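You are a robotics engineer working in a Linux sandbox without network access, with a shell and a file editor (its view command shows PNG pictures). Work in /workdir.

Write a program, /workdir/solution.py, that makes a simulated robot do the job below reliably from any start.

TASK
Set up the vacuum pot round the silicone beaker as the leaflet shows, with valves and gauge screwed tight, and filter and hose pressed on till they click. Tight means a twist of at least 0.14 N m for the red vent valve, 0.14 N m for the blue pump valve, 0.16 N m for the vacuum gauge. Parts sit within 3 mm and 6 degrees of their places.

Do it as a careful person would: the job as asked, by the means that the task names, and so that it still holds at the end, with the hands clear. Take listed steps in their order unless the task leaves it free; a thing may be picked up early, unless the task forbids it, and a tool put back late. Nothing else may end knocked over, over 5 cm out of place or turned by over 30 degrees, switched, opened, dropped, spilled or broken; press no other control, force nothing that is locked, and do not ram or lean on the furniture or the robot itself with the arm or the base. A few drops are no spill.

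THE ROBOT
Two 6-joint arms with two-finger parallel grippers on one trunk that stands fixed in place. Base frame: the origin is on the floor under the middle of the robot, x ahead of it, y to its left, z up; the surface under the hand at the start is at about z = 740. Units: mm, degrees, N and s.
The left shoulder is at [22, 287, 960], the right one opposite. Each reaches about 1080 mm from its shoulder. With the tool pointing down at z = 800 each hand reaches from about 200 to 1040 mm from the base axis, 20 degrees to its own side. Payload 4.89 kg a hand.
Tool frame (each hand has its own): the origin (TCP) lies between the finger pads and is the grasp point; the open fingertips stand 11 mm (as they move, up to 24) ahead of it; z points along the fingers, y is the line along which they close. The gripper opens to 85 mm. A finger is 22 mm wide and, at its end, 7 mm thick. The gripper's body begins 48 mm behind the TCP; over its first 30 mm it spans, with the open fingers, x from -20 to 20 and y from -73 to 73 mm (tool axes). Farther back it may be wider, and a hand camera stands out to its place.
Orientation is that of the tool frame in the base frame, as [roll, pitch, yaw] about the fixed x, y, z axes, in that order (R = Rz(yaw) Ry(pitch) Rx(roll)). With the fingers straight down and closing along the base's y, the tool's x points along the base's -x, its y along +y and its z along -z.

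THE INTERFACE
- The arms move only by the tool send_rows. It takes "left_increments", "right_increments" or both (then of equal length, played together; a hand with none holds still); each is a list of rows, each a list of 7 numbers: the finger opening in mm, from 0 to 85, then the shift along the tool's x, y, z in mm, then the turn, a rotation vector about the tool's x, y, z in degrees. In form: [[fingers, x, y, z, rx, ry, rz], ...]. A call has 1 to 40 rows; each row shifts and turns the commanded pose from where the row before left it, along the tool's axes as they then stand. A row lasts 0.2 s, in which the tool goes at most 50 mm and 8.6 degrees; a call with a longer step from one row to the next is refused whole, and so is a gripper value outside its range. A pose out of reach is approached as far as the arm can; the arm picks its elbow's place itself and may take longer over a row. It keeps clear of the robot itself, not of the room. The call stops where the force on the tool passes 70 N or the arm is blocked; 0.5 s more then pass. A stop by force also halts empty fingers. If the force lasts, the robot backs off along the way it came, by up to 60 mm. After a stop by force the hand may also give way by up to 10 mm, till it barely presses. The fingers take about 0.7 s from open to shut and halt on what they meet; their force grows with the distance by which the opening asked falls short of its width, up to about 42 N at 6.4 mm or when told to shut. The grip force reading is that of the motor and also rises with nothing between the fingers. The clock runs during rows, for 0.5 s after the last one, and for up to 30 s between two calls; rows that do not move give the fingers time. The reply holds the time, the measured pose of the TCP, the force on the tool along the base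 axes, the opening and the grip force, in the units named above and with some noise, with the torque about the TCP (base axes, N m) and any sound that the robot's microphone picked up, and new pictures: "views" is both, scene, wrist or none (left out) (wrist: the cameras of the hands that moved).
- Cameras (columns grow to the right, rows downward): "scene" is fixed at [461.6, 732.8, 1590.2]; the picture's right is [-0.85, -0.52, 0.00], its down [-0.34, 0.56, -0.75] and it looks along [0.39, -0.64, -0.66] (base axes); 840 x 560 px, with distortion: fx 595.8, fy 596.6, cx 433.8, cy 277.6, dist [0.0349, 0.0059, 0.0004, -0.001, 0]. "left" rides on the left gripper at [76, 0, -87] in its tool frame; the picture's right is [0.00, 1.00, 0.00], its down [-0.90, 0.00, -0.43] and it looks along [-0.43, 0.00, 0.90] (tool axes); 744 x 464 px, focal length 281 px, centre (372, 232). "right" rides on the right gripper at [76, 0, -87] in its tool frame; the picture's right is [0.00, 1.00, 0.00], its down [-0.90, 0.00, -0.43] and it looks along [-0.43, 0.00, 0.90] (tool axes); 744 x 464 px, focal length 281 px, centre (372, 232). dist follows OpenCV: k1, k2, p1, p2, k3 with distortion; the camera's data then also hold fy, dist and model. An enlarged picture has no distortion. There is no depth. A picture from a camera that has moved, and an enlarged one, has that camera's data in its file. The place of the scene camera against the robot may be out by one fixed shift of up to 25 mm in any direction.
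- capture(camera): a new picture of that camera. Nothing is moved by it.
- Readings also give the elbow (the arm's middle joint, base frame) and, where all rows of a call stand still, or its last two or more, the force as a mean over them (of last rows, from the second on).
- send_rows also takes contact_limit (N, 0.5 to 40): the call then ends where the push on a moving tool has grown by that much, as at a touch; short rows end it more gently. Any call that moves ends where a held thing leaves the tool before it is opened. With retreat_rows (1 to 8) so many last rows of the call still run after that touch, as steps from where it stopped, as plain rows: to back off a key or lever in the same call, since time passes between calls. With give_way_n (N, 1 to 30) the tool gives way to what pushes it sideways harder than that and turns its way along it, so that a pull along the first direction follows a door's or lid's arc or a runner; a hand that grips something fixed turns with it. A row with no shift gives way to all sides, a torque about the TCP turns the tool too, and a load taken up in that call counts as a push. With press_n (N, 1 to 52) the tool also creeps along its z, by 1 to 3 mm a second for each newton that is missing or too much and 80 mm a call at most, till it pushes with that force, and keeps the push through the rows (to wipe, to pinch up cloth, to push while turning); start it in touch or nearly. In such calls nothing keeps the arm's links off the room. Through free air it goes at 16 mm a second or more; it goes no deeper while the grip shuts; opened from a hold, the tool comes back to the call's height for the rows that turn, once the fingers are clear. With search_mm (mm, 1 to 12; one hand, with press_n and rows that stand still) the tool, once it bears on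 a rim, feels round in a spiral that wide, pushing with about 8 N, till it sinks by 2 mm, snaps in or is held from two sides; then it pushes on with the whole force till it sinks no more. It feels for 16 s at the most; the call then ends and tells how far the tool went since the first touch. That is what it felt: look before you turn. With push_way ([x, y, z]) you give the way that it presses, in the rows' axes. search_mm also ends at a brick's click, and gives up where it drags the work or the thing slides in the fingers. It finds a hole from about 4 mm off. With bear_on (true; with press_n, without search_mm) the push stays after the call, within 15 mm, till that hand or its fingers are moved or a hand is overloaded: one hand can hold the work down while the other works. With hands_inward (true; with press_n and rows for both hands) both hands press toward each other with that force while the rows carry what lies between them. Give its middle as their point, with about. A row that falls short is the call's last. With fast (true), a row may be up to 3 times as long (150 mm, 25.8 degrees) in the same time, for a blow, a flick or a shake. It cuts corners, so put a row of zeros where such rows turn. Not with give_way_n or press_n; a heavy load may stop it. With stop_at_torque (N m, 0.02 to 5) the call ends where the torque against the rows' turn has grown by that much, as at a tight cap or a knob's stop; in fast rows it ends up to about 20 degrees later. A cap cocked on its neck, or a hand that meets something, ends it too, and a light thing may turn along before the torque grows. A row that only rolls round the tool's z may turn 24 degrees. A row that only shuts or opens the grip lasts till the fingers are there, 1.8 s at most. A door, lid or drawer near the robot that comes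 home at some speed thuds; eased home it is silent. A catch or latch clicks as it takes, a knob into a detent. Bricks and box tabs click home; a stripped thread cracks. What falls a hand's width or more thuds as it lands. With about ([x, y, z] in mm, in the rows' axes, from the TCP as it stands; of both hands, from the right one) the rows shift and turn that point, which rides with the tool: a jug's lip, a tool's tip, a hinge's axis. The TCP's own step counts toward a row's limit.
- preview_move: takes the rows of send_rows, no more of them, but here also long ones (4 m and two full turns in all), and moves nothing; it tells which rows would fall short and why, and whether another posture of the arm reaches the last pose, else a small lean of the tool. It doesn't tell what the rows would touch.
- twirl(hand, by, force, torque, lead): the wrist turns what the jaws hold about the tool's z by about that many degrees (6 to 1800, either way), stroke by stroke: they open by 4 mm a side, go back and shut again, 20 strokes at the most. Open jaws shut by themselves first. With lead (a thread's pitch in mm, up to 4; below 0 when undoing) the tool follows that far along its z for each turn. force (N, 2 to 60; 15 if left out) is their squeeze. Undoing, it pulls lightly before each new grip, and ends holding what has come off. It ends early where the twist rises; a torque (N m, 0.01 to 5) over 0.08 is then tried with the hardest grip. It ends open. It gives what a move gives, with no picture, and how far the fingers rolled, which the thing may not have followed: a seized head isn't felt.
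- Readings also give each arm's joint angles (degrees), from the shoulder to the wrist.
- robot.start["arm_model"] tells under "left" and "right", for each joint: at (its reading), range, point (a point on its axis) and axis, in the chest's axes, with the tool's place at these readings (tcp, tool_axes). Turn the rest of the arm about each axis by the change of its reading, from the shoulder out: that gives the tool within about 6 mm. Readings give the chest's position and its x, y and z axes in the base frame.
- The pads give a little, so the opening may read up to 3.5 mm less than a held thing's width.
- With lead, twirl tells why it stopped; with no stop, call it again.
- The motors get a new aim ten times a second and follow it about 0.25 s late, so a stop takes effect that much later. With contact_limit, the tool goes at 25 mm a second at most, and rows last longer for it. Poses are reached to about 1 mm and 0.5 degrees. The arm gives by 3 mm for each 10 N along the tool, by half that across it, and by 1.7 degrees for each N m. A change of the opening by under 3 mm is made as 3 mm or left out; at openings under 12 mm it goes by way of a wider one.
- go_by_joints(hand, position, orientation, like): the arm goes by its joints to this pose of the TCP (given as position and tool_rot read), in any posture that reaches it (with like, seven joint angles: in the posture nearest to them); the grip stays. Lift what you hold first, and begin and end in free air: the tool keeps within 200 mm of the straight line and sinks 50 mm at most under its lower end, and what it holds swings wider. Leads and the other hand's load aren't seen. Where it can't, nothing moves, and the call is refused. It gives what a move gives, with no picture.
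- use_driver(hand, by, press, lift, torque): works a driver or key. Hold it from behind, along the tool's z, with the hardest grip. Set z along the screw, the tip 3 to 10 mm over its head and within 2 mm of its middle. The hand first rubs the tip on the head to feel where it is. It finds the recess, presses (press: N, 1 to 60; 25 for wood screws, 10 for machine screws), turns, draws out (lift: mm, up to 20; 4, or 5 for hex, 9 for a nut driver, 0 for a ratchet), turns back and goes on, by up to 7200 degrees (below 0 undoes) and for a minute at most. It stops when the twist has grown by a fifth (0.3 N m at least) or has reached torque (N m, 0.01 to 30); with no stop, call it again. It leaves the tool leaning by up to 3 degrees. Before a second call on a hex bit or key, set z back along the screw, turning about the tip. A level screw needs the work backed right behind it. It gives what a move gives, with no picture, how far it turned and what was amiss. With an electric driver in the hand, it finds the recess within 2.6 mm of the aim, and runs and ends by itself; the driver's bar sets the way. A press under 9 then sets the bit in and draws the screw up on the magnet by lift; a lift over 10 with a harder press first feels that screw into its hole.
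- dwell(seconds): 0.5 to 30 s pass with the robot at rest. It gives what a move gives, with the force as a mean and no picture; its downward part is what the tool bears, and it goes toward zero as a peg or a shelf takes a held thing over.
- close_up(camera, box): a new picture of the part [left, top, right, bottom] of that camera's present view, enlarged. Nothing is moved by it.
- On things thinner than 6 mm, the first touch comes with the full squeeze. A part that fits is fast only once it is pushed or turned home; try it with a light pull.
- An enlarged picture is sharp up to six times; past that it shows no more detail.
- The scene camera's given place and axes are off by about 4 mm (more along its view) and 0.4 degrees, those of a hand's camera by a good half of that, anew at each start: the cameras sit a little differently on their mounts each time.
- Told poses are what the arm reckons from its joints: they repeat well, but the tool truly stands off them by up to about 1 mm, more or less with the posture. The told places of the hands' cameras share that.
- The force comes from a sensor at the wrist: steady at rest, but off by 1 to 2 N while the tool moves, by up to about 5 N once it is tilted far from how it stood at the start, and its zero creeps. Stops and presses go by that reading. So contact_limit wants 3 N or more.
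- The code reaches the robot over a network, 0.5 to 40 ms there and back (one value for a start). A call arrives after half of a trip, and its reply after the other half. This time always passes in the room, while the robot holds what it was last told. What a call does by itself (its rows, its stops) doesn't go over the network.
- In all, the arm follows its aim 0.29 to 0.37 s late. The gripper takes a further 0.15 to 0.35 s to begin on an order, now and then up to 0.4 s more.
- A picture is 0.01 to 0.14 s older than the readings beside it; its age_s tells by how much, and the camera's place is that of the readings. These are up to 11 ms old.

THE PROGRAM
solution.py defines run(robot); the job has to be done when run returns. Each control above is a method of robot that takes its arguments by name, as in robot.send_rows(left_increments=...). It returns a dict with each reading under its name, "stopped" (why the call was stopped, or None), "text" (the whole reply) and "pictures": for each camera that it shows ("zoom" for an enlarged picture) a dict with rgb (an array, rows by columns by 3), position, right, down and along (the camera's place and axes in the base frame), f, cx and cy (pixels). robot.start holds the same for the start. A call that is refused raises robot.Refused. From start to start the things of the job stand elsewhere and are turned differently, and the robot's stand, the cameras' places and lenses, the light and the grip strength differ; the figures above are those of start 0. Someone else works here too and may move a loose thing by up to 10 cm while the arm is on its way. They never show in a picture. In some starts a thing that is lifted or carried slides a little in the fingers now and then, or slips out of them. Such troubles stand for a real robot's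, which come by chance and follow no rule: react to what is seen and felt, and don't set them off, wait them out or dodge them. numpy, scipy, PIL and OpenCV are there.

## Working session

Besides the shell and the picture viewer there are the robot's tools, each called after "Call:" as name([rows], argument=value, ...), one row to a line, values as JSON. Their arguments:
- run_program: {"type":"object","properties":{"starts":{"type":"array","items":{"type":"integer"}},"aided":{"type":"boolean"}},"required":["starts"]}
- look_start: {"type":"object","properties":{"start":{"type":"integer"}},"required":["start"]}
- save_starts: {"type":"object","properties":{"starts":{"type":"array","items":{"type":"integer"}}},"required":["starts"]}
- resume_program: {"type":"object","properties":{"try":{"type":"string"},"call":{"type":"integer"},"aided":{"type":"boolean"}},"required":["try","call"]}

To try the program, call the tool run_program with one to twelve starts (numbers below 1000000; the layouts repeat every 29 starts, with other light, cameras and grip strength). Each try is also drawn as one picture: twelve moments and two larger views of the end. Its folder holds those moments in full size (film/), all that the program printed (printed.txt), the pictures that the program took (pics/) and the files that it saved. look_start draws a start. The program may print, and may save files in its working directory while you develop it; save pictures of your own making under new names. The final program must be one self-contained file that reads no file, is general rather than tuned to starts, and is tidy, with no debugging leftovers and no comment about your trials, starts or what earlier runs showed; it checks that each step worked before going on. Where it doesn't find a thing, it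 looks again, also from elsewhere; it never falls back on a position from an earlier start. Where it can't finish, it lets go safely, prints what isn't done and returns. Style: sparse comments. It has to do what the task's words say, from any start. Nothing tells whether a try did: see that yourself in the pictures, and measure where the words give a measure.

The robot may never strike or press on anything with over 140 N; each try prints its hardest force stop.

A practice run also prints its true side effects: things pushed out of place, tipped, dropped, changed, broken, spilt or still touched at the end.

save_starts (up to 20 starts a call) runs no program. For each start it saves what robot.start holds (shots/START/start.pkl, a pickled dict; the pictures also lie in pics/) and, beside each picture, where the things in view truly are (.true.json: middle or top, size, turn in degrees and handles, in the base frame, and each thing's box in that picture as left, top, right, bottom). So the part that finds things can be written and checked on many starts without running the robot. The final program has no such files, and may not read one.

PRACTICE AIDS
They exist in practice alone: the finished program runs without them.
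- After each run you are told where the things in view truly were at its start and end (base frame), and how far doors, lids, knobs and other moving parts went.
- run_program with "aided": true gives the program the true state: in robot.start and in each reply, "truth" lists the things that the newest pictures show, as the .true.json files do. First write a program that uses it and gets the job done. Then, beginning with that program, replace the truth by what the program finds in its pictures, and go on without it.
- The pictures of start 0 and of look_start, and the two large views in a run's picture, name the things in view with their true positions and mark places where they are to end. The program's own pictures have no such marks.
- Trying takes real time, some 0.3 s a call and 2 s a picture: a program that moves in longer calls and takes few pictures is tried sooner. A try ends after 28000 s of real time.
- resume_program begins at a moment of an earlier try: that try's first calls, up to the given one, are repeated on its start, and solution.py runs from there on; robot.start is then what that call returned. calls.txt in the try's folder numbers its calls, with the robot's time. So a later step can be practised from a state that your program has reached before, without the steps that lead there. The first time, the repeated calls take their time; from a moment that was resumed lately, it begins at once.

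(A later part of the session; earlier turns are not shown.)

View /workdir/v/a.png

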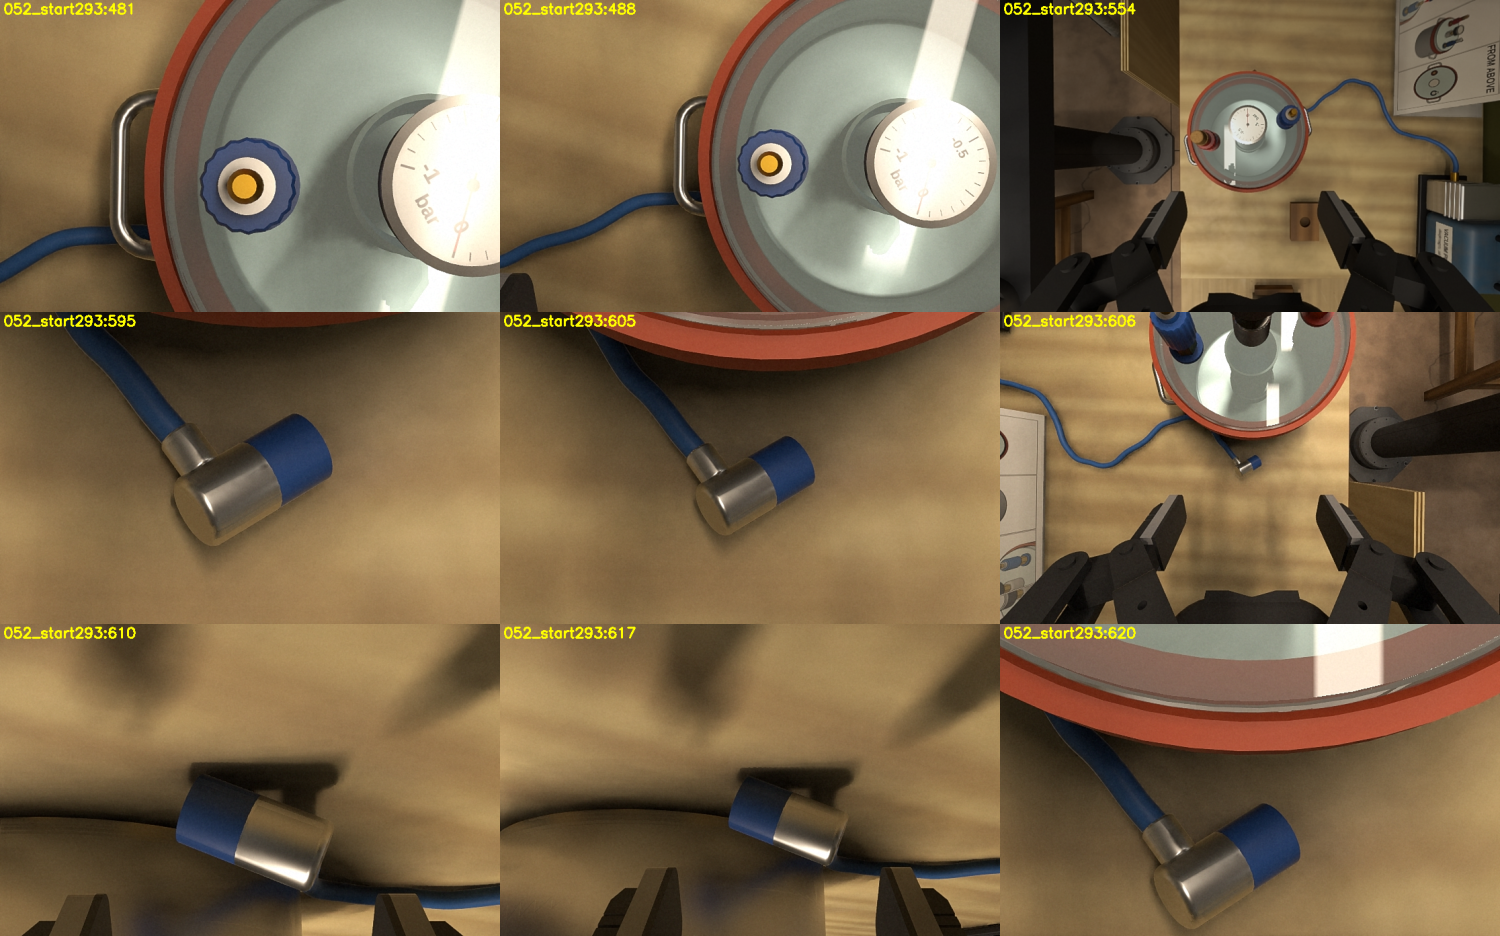

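```bash
cd /workdir; wc -l src/*; cat src/a_geometry.py src/b_shapes.py src/c_arm.py
```

```text
   170 src/a_geometry.py
   139 src/b_shapes.py
   209 src/c_arm.py
   270 src/d_vision.py
   251 src/e_search.py
   157 src/f_scene.py
   339 src/g_plan.py
   650 src/h_job.py
  2185 total
"""Sets up the vacuum pot: beaker, gasket, lid, valves, gauge, filter and hose.

Units are mm, degrees, N and N m. Poses are 4 x 4 matrices in the base frame. A part's own
frame has its origin in the middle of its foot and its z along its axis.
"""
from collections import Counter
from contextlib import suppress
from dataclasses import dataclass, replace
from itertools import islice, product

import cv2
import numpy as np
from scipy.spatial import KDTree
from scipy.spatial.distance import cdist
from scipy.spatial.transform import Rotation

X, Y, Z = np.eye(3)
NO_SPHERES = np.zeros((0, 4))


class Trouble(Exception):
    """A step did not work."""
    weight = 2


class Moved(Trouble):
    """A thing has been found away from where it was."""
    weight = 1


class Lost(Trouble):
    """A thing doesn't show anywhere."""
    weight = 9


# ---------------------------------------------------------------- geometry

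def unit(v):
    return v / np.linalg.norm(v, axis=-1, keepdims=True)


def length(v):
    return float(np.linalg.norm(v))


def heading(angle):
    a = np.radians(angle)
    return np.stack([np.cos(a), np.sin(a), 0 * a], -1)


def azimuth(v):
    return np.degrees(np.arctan2(v[..., 1], v[..., 0]))


def wrap(angle):
    return (angle + 180) % 360 - 180


def angle_between(a, b):
    return np.degrees(np.arccos(np.clip(unit(a) @ unit(b), -1, 1)))


def turn(vector):
    return Rotation.from_rotvec(vector, degrees=True).as_matrix()


def turn_vector(R):
    return Rotation.from_matrix(R).as_rotvec(degrees=True)


def pose(R, point):
    T = np.zeros(np.broadcast_shapes(np.shape(R)[:-2], np.shape(point)[:-1]) + (4, 4))
    T[..., :3, :3], T[..., :3, 3], T[..., 3, 3] = R, point, 1
    return T


def upright(point, yaw=0.0):
    return pose(turn(np.multiply.outer(yaw, Z)), point)


def shifted(T, by):
    return pose(T[..., :3, :3], T[..., :3, 3] + by)


def backed(T, distance):
    return shifted(T, -distance * T[..., :3, 2])


def about(point, vector):
    R = turn(vector)
    return pose(R, point - R @ point)


def apply(T, points):
    return points @ T[:3, :3].T + T[:3, 3]


def leaning(towards, lean, camera_high=True):
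    """Tool orientation with the wrist leaning towards an azimuth."""
    out, sin, cos = heading(towards), np.sin(np.radians(lean)), np.cos(np.radians(lean))
    z = -out * sin - Z * cos
    x = (Z * sin - out * cos) * (1 if camera_high else -1)
    return np.c_[x, np.cross(z, x), z]


def between(A, B, step, swing, laps=0):
    """Poses from A to B; the turn about the vertical is made as such, so level things stay level."""
    qz, qw = Rotation.from_matrix(B[:3, :3] @ A[:3, :3].T).as_quat()[2:]
    yaw = wrap(2 * np.degrees(np.arctan2(qz, qw))) + 360 * laps
    rest = turn_vector(A[:3, :3].T @ turn(-yaw * Z) @ B[:3, :3])
    way = B[:3, 3] - A[:3, 3]
    rate = np.hypot(yaw, length(rest)) + abs(rest @ A[2, :3])
    count = int(np.ceil(max(1, length(way) / step, rate / swing)))
    t = np.arange(1, count + 1)[:, None] / count
    return pose(turn(t * yaw * Z) @ A[:3, :3] @ turn(t * rest), A[:3, 3] + t * way)


# ---------------------------------------------------------------- the hand's shape

def fingertip(opening):
    """How far the fingertips stand ahead of the TCP."""
    return np.sqrt(57.15 ** 2 - (opening / 2 - 6) ** 2) - 32.83


def hand_boxes(opening):
    """Low and high corners in the tool frame, for the half of the hand with y > 0."""
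    gap, tip = opening / 2, fingertip(opening)
    return np.array([
        [[-11, gap, tip - 38], [11, gap + 7, tip]],
        [[-11, gap, tip - 45], [11, gap + 14, tip - 7]],
        [[-15, gap, tip - 60], [15, gap + 31, tip - 44]],
        [[-19, 0, -58], [19, min(gap + 42, 78), min(tip - 58, -44)]],
        [[-21, 0, -100], [21, 75, -55]],
        [[-38, 0, -150], [38, 42, -100]],
        [[66, 0, -122], [100, 15, -89]],
        [[38, 0, -134], [75, 8, -108]],
        [[-58, 0, -128], [-32, 15, -88]]])


def corners(boxes):
    return np.stack([boxes[..., choice, [0, 1, 2]] for choice in product((0, 1), repeat=3)], -2)


def box_distance(points, low, high):
    x, y, z = (np.maximum(low[..., i] - points[..., i], points[..., i] - high[..., i]) for i in range(3))
    deepest = np.maximum(np.maximum(x, y), z)
    return np.where(deepest < 0, deepest, np.sqrt(np.maximum(x, 0) ** 2 + np.maximum(y, 0) ** 2 + np.maximum(z, 0) ** 2))


def hand_distance(points, opening):
    """Of points in the tool frame."""
    boxes, folded = np.float32(hand_boxes(opening)), np.float32([points[:, 0], abs(points[:, 1]), points[:, 2]]).T
    return box_distance(folded, boxes[:, :1], boxes[:, 1:]).min(0)


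def hands_gap(first, second):
    """The room between two hands, each given as pose and opening; more is asked far from the fingertips."""
    gaps = []
    for (A, opening_a), (B, opening_b) in ((first, second), (second, first)):
        low, high = hand_boxes(opening_a).transpose(1, 0, 2)
        half = np.vstack([low + (high - low) * share for share in product(np.linspace(0, 1, 5), repeat=3)])
        points = np.vstack([half, half * [1, -1, 1]])
        gaps.append(hand_distance(apply(np.linalg.inv(B) @ A, points), opening_b) - 0.06 * np.linalg.norm(points, axis=1))
    return np.min(gaps)


def segment_distance(points, a, b):
    d, v = (b - a)[:, :, None], np.swapaxes(points, -1, -2) - a[:, :, None]
    t = np.clip((v * d).sum(1) / (d * d).sum(1), 0, 1)
    return np.sqrt(((v - t[:, None] * d) ** 2).sum(1))


# ---------------------------------------------------------------- the parts' shapes

@dataclass
class Solid:
    """A cone's frustum from a to b, perhaps with a bore; paint names its colour, if it has a plain one."""
    a: np.ndarray
    b: np.ndarray
    ra: float
    rb: float
    paint: str = ""
    bore: float = 0.0
    rim: bool = True
    opaque: bool = True
    ball: float = 0.0  # radius of the spheres that stand for a wall with room on both sides

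    def circle(self, end, radius, count):
        axis = unit(self.b - self.a)
        first = unit(np.cross(axis, Y if abs(axis[1]) < 0.9 else X))
        return end + radius * heading(np.arange(count) * 360 / count)[:, :2] @ [first, np.cross(axis, first)]

    def hull_points(self):
        return np.vstack([self.circle(self.a, self.ra, 64), self.circle(self.b, self.rb, 64)])

    def spheres(self):
        outer, span = max(self.ra, self.rb), length(self.b - self.a)
        size = min(outer, max(span / 2, 3), 0.25 * outer + 1.5, 5 if self.bore else 10)
        found = []
        for t in np.linspace(min(size / span, 0.5), max(1 - size / span, 0.5), int(np.ceil(span / (1.5 * size)))):
            radius = self.ra + t * (self.rb - self.ra) - (self.ball or size)
            for r in np.arange(radius, self.bore - 0.01, -2.5 * size) if radius > self.bore else [max(radius, 0)]:
                found.append(self.circle(self.a + t * (self.b - self.a), r, int(4 * r / size) + 1))
        points = np.vstack(found)
        return np.c_[points, np.full(len(points), self.ball or size)]


def post(low, high, radius, paint="", top=None, at=0 * Z, **more):
    return Solid(at + low * Z, at + high * Z, radius, top or radius, paint, **more)


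def handle(side):
    bends = np.array([[83, -27, 72], [108, -26, 72], [114, -19, 72], [114, 19, 72], [108, 26, 72], [83, 27, 72]])
    return [Solid(a, b, 3.3, 3.3) for a, b in zip(bends * [side, 1, 1], bends[1:] * [side, 1, 1])]


def port(paint, at):
    return [post(15, 18.1, 14.9, paint, at=at), post(18.1, 25, 4.3, "brass", at=at)]


def valve(paint):
    return [post(0, 11.2, 9.9, "brass"), post(13.4, 35.2, 13.45, paint), post(35.2, 39.5, 8),
            post(39.5, 51.6, 4.5, "brass"), post(51.6, 54, 4.5, "brass", top=2.6)]


PORTS = {"red": -60 * X, "blue": 60 * X}
COUPLER_BODY = [post(0, 15.7, 9.25, "blue"), post(15.7, 35.3, 9.3), post(35.1, 35.3, 8.4)]
BARB = Solid(np.array([9.3, 0, 27.5]), np.array([20, 0, 27.5]), 4.7, 4.7)
SHAPES = {
    "pot": [post(3, 100.5, 85, bore=83, rim=False, ball=2), post(100.5, 102, 88.5, bore=83), post(8, 17.5, 31, bore=25),
            *handle(1), *handle(-1)],
    "beaker": [post(0, 78.5, 23.5, top=27.1, bore=26.6, rim=False), post(78.5, 80, 28.5, bore=26.7),
               post(41.5, 42, 24, "blue", opaque=False)],
    "gasket": [post(0, 18, 96.5, "red", bore=91.3), post(7, 11, 91.3, bore=79.8)],
    "lid": [post(2, 15, 88.4, opaque=False), post(15, 35, 15.7), post(35, 42, 4.3, "brass"),
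            *port("red", PORTS["red"]), *port("blue", PORTS["blue"])],
    "red valve": valve("red"),
    "blue valve": valve("blue"),
    "gauge": [post(0, 11, 9.9, "brass"), post(18.8, 34, 23.2), post(34, 39, 23.5, bore=21.1)],
    "filter": [post(0, 16.3, 9.25, "red"), post(16.3, 20.2, 9.5, "bronze"), post(20.2, 36, 8.65, "bronze", top=7.35)],
    "coupler": [*COUPLER_BODY, BARB, Solid(BARB.b, BARB.b + 6 * X, 3.7, 3.7, "blue")],
}
GASKET_UNDER_LID = [post(0, 18, 96.5, "redder")]
# For each part in the leaflet's order: what it goes on, and where in that part's frame.
SEATS = {
    "beaker": ("pot", 8 * Z),
    "gasket": ("pot", 95 * Z),
    "lid": ("gasket", 11 * Z),
    "red valve": ("lid", PORTS["red"] + 17.6 * Z),
    "blue valve": ("lid", PORTS["blue"] + 17.6 * Z),
    "gauge": ("lid", 35 * Z),
    "filter": ("red valve", 39.7 * Z),
    "coupler": ("blue valve", 39.7 * Z),
}
LYING = ("red valve", "blue valve", "filter", "coupler")
# The angles of its axis from the vertical at which a part can come to rest when it doesn't stand.
TILTS = {"beaker": [86.4], "gauge": [54.7, 90, 178], **dict.fromkeys(LYING, [90])}
SPHERES = {name: np.vstack([solid.spheres() for solid in solids]) for name, solids in SHAPES.items()}
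HOSE_END = np.linspace([35, 0, 26, 7], [110, 0, -5, 40], 6)  # spheres round where the hose may hang from the coupler


def spheres_of(name, T):
    return np.c_[apply(T, SPHERES[name][:, :3]), SPHERES[name][:, 3]]


def height_of(name):
    return max(solid.b[2] for solid in SHAPES[name])


def radius_of(name):
    return max(solid.rb for solid in SHAPES[name])


def middle_of(name, T):
    return apply(T, height_of(name) / 2 * Z)


def points_round(name, T, margin):
    """The corners of a box round the part."""
    centres, radii = np.split(spheres_of(name, T), [3], 1)
    return corners(np.array([(centres - radii).min(0) - margin, (centres + radii).max(0) + margin]))


def distance_between(name, A, B):
    marks = np.array([0 * Z, height_of(name) * Z, {"pot": 30, "lid": 30, "coupler": 8}.get(name, 0) * X])
    return np.linalg.norm(apply(A, marks) - apply(B, marks), axis=1).max()


def foot_height(name, R):
    """How high the part's origin is over the top that it rests on."""
    return -min((solid.hull_points() @ R[2]).min() for solid in SHAPES[name])


def laid(name, R, spot, mark):
    """The part resting in that orientation, with a mark on its axis over the spot."""
    return pose(R, spot - mark * R[:, 2] * [1, 1, 0] + foot_height(name, R) * Z)


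def stands(T):
    return T[2, 2] > 0.9999


def tumbled(name, T):
    return name not in LYING and not stands(T)


def resting(name, T):
    """The frame that a grasp follows: the part's own or, for a small one that lies, a level one."""
    return upright(T[:3, 3], azimuth(T[:3, 2])) if name in LYING and not stands(T) else T


# ---------------------------------------------------------------- arms

UPPER_ARM, FOREARM, WRIST_OFFSET, WRIST_LINK, HAND_LENGTH = 425.0, 392.0, 134.0, 100.0, 242.1
JOINT_LOW = np.array([-160, -80, 12, -55, 22, -171])
JOINT_HIGH = np.array([160, 105, 150, 255, 141, 171])


@dataclass
class Room:
    """What an arm has to keep clear of: the table top and spheres (x, y, z, radius)."""
    table: float
    spheres: np.ndarray


class Arm:
    def __init__(self, robot, name):
        self.robot, self.name = robot, name
        self.side = 1 if name == "left" else -1
        self.base = np.add(robot.start["chest position"], robot.start["arm_model"][name]["point"][0])
        self.reply = robot.start
        self.aim = self.pose
        self.opening = min(85.0, self.width)
        self.load = NO_SPHERES
        self.sounds = ""
        self.parking = pose(leaning(90 * self.side, 25), np.array([600, 520 * self.side, 1200]))

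    def reading(self, what):
        return np.asarray(self.reply[f"{self.name}_{what}"], float)

    @property
    def pose(self):
        return pose(Rotation.from_euler("xyz", self.reading("tool_rot"), degrees=True).as_matrix(),
                    self.reading("position"))

    @property
    def parked(self):
        return length((self.aim - self.parking)[:3] * [100, 100, 100, 1]) < 20

    @property
    def clicked(self):
        return "snap" in self.sounds or "click" in self.sounds

    @property
    def width(self):
        return float(self.reading("gripper_width"))

    def solve(self, T):
        """Joint angles, the points elbow to flange, and whether each pose is within reach."""
        x, z = T[:, :3, 0], T[:, :3, 2]
        wrist = T[:, :3, 3] - HAND_LENGTH * z - self.base
        radius = np.maximum(np.hypot(wrist[:, 0], wrist[:, 1]), WRIST_OFFSET)
        pan = azimuth(wrist) + self.side * np.degrees(np.arcsin(WRIST_OFFSET / radius))
        out, across = heading(pan), heading(pan + 90)
        link = unit(np.cross(z, across) + 1e-9)
        bend = wrist - WRIST_LINK * link
        far, high = (bend * out).sum(1), bend[:, 2]
        cosine = (far ** 2 + high ** 2 - UPPER_ARM ** 2 - FOREARM ** 2) / (2 * UPPER_ARM * FOREARM)
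        q3 = np.arccos(np.clip(cosine, -1, 1))
        q2 = np.arctan2(far, high) - np.arctan2(FOREARM * np.sin(q3), UPPER_ARM + FOREARM * np.cos(q3))
        droop = (np.arctan2((link * out).sum(1), link[:, 2]) + np.pi / 2) % (2 * np.pi) - np.pi / 2
        q5 = np.arccos(-self.side * (z * across).sum(1))
        q6 = self.side * np.arctan2((np.cross(link, x) * z).sum(1), -(link * x).sum(1))
        q = np.c_[-self.side * pan, np.degrees(np.c_[q2, q3, q2 + q3 + np.pi / 2 - droop, q5, q6])]
        elbow = UPPER_ARM * (np.sin(q2)[:, None] * out + np.cos(q2)[:, None] * Z)
        chain = np.stack([elbow, bend + self.side * WRIST_OFFSET * across, bend, wrist, wrist + 55 * z], 1)
        reachable = (radius > 300) & (q > JOINT_LOW).all(1) & (q < JOINT_HIGH).all(1)
        camera = T[:, :3, :3] @ [85, 0, -108] + T[:, :3, 3] - self.base
        reachable &= segment_distance(camera[:, None], chain[:, 0], chain[:, 1])[:, 0] > 85
        return q, chain + self.base, reachable

    def clearance(self, T, room, opening=None, load=NO_SPHERES, tips_to_table=0.0):
        """Least distance of arm, hand and load from the room at each pose; -inf out of reach."""
        _, chain, reachable = self.solve(T)
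        result = np.full(len(T), -np.inf)
        if not reachable.any():
            return result
        T, chain = T[reachable], chain[reachable]
        centres, radii = room.spheres[:, :3], room.spheres[:, 3]
        opening = self.width if opening is None else opening
        points = corners(hand_boxes(opening))
        heights = np.concatenate([points, points * [1, -1, 1]], 1) @ T[:, 2, :3].T + T[:, 2, 3] - room.table
        heights[:2] += tips_to_table * (heights[:2] > -3)
        gap = np.minimum(heights.min((0, 1)), chain[:, 1:, 2].min(1) - 65 - room.table)
        if len(load):
            gap = np.minimum(gap, (T[:, 2, :3] @ load[:, :3].T - load[:, 3]).min(1) + T[:, 2, 3] - room.table)
        for i, (tool, links) in enumerate(zip(T, chain)):
            if gap[i] < 0 or not len(radii):
                continue
            near = cdist(tool[None, :3, 3], centres)[0] - radii < 230
            tall = centres[:, 2] + radii > links[:, 2].min() - 110
            if near.any():
                local = (centres[near] - tool[:3, 3]) @ tool[:3, :3]
                apart = np.vstack([hand_distance(local, opening), cdist(load[:, :3], local) - load[:, 3:]])
                gap[i] = min(gap[i], (apart.min(0) - radii[near]).min())
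            if tall.any():
                gap[i] = min(gap[i], (segment_distance(centres[tall], links[:-1], links[1:]) - radii[tall] - 62).min())
        result[reachable] = gap
        return result

    def strain(self, T):
        """Grows as joints near their limits; inf out of reach."""
        q, _, reachable = self.solve(T)
        margin = np.minimum(q - JOINT_LOW, JOINT_HIGH - q)
        return np.where(reachable, ((1 - margin / 20).clip(0) ** 2).sum(1), np.inf)

    def follows(self, path):
        q, _, reachable = self.solve(path)
        return reachable[1:].all() and abs(np.diff(q, axis=0)).max(initial=0) < 40

    def send(self, rows, **options):
        rows = [[float(v) for v in row] for row in rows]
        self.reply = self.robot.send_rows(**{f"{self.name}_increments": rows}, **options)
        self.sounds += "".join(line for line in self.reply["text"].splitlines() if "heard" in line)
        return not self.reply["stopped"] and "out of reach" not in self.reply["text"]

    def play(self, path, **options):
        """Runs through the poses; tells whether it got to the last one."""
        for first in range(0, len(path), 40):
            poses, rows = [self.aim], []
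            for T in path[first:first + 40]:
                step = np.linalg.inv(poses[-1]) @ T
                shift, swing = step[:3, 3].round(1), turn_vector(step[:3, :3]).round(2)  # as the robot takes them
                poses.append(poses[-1] @ pose(turn(swing), shift))
                rows.append([self.opening, *shift, *swing])
            if not self.send(rows, **options):
                passed = np.concatenate([poses[:1]] + [between(A, B, 0.2, 0.2) for A, B in zip(poses, poses[1:])])
                misses = np.linalg.norm((passed - self.pose)[:, :3] * [40, 40, 40, 1], axis=(1, 2))
                on_line = misses.min() < 4 and "now the measured one" not in self.reply["text"]
                self.aim = passed[misses.argmin()] if on_line else self.pose
                return False
            self.aim = poses[-1]
        return True

    def line(self, goal, step=20.0, **options):
        return self.play(between(self.aim, goal, step, 8.0), **options)

    def rest(self, rows=2):
        self.send([[self.opening, 0, 0, 0, 0, 0, 0]] * rows)

    def settle(self):
        """Comes to rest in free air, and goes on from where the tool is measured to be."""
        self.rest()
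        self.aim = self.pose

    def grip(self, opening):
        self.opening = opening
        self.rest(1)
        return self.width

    def spheres(self, T):
        chain = np.vstack([self.solve(T[None])[1][0], T[:3, 3]])
        points = np.vstack([np.linspace(a, b, 5) for a, b in zip(chain, chain[1:])])
        return np.c_[points, np.full(len(points), 80)]

    def detours(self, start, goal, table, loaded):
        """Stops on the way from start to goal, the most direct first; a load is kept low."""
        def raised(T, height, inward=0):
            return shifted(T, max(0, table + height - T[2, 3]) * Z + inward * unit((self.base - T[:3, 3]) * [1, 1, 0]))

        way = (goal - start)[:3, 3] * [1, 1, 0]
        if length(way) < 60:
            yield []
        for height, short in product((60, 85, 115), (0, 110, 150, 200, 250)) if loaded else ():
            near = shifted(goal, -min(1, short / max(1, length(way))) * way)
            yield [raised(start, height), shifted(near, (table + height - near[2, 3]) * Z), raised(near, height)]
        for height, inward in product((190, 215, 240, 300, 140), (0, 50, 120)):
            yield [raised(start, height, inward), raised(goal, height, inward)]
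        rng = np.random.default_rng(0)
        for _ in range(200):
            height = rng.uniform(170, 300)
            middle = self.base + rng.uniform(450, 720) * heading(-self.side * rng.uniform(0, 35))
            middle[2] = table + height + 30
            yaw = rng.uniform(-180, 180)
            R = turn(yaw * Z) @ start[:3, :3] if loaded else leaning(yaw, 0)
            up, over = (shifted(raised(T, height, rng.uniform(0, 120)), rng.uniform(-70, 70) * Y) for T in (start, goal))
            yield [up, pose(R, middle), over]

    def route(self, start, goal, detours, room, opening, load, long_turns=True):
        """A clear path by the first of the detours that has one, or None."""
        ends = self.clearance(np.array([start, goal]), room, opening, load)
        if ends[1] == -np.inf:
            return None
        spare = (ends - 1.5).clip(-100)

        def leg(A, B, margin):
            for laps in (0, 1, -1) if long_turns else (0,):
                fine = between(A, B, 15, 5, laps)
                path = fine if len(load) else between(A, B, 45, 8.2, laps)
                if self.follows(np.concatenate([A[None], path])):
                    away = [np.linalg.norm(fine[:, :3, 3] - end[:3, 3], axis=1) for end in (start, goal)]
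                    need = np.minimum(margin, np.minimum(spare[0] + 0.15 * away[0], spare[1] + 0.15 * away[1]))
                    clear = ((self.clearance(fine[::step], room, opening, load) >= need[::step]).all() for step in (-7, 1))
                    return path if all(clear) else None
            return None

        for margin, stops in product((20, 8), detours):
            stops = [T for T, before in zip(stops, [start] + stops) if not np.allclose(T, before) and not np.allclose(T, goal)]
            if stops and not self.solve(np.array(stops))[2].all():
                continue
            legs = []
            for A, B in zip([start] + stops, stops + [goal]):
                legs.append(leg(A, B, margin))
                if legs[-1] is None:
                    break
            else:
                return np.concatenate(legs)
        return None
```

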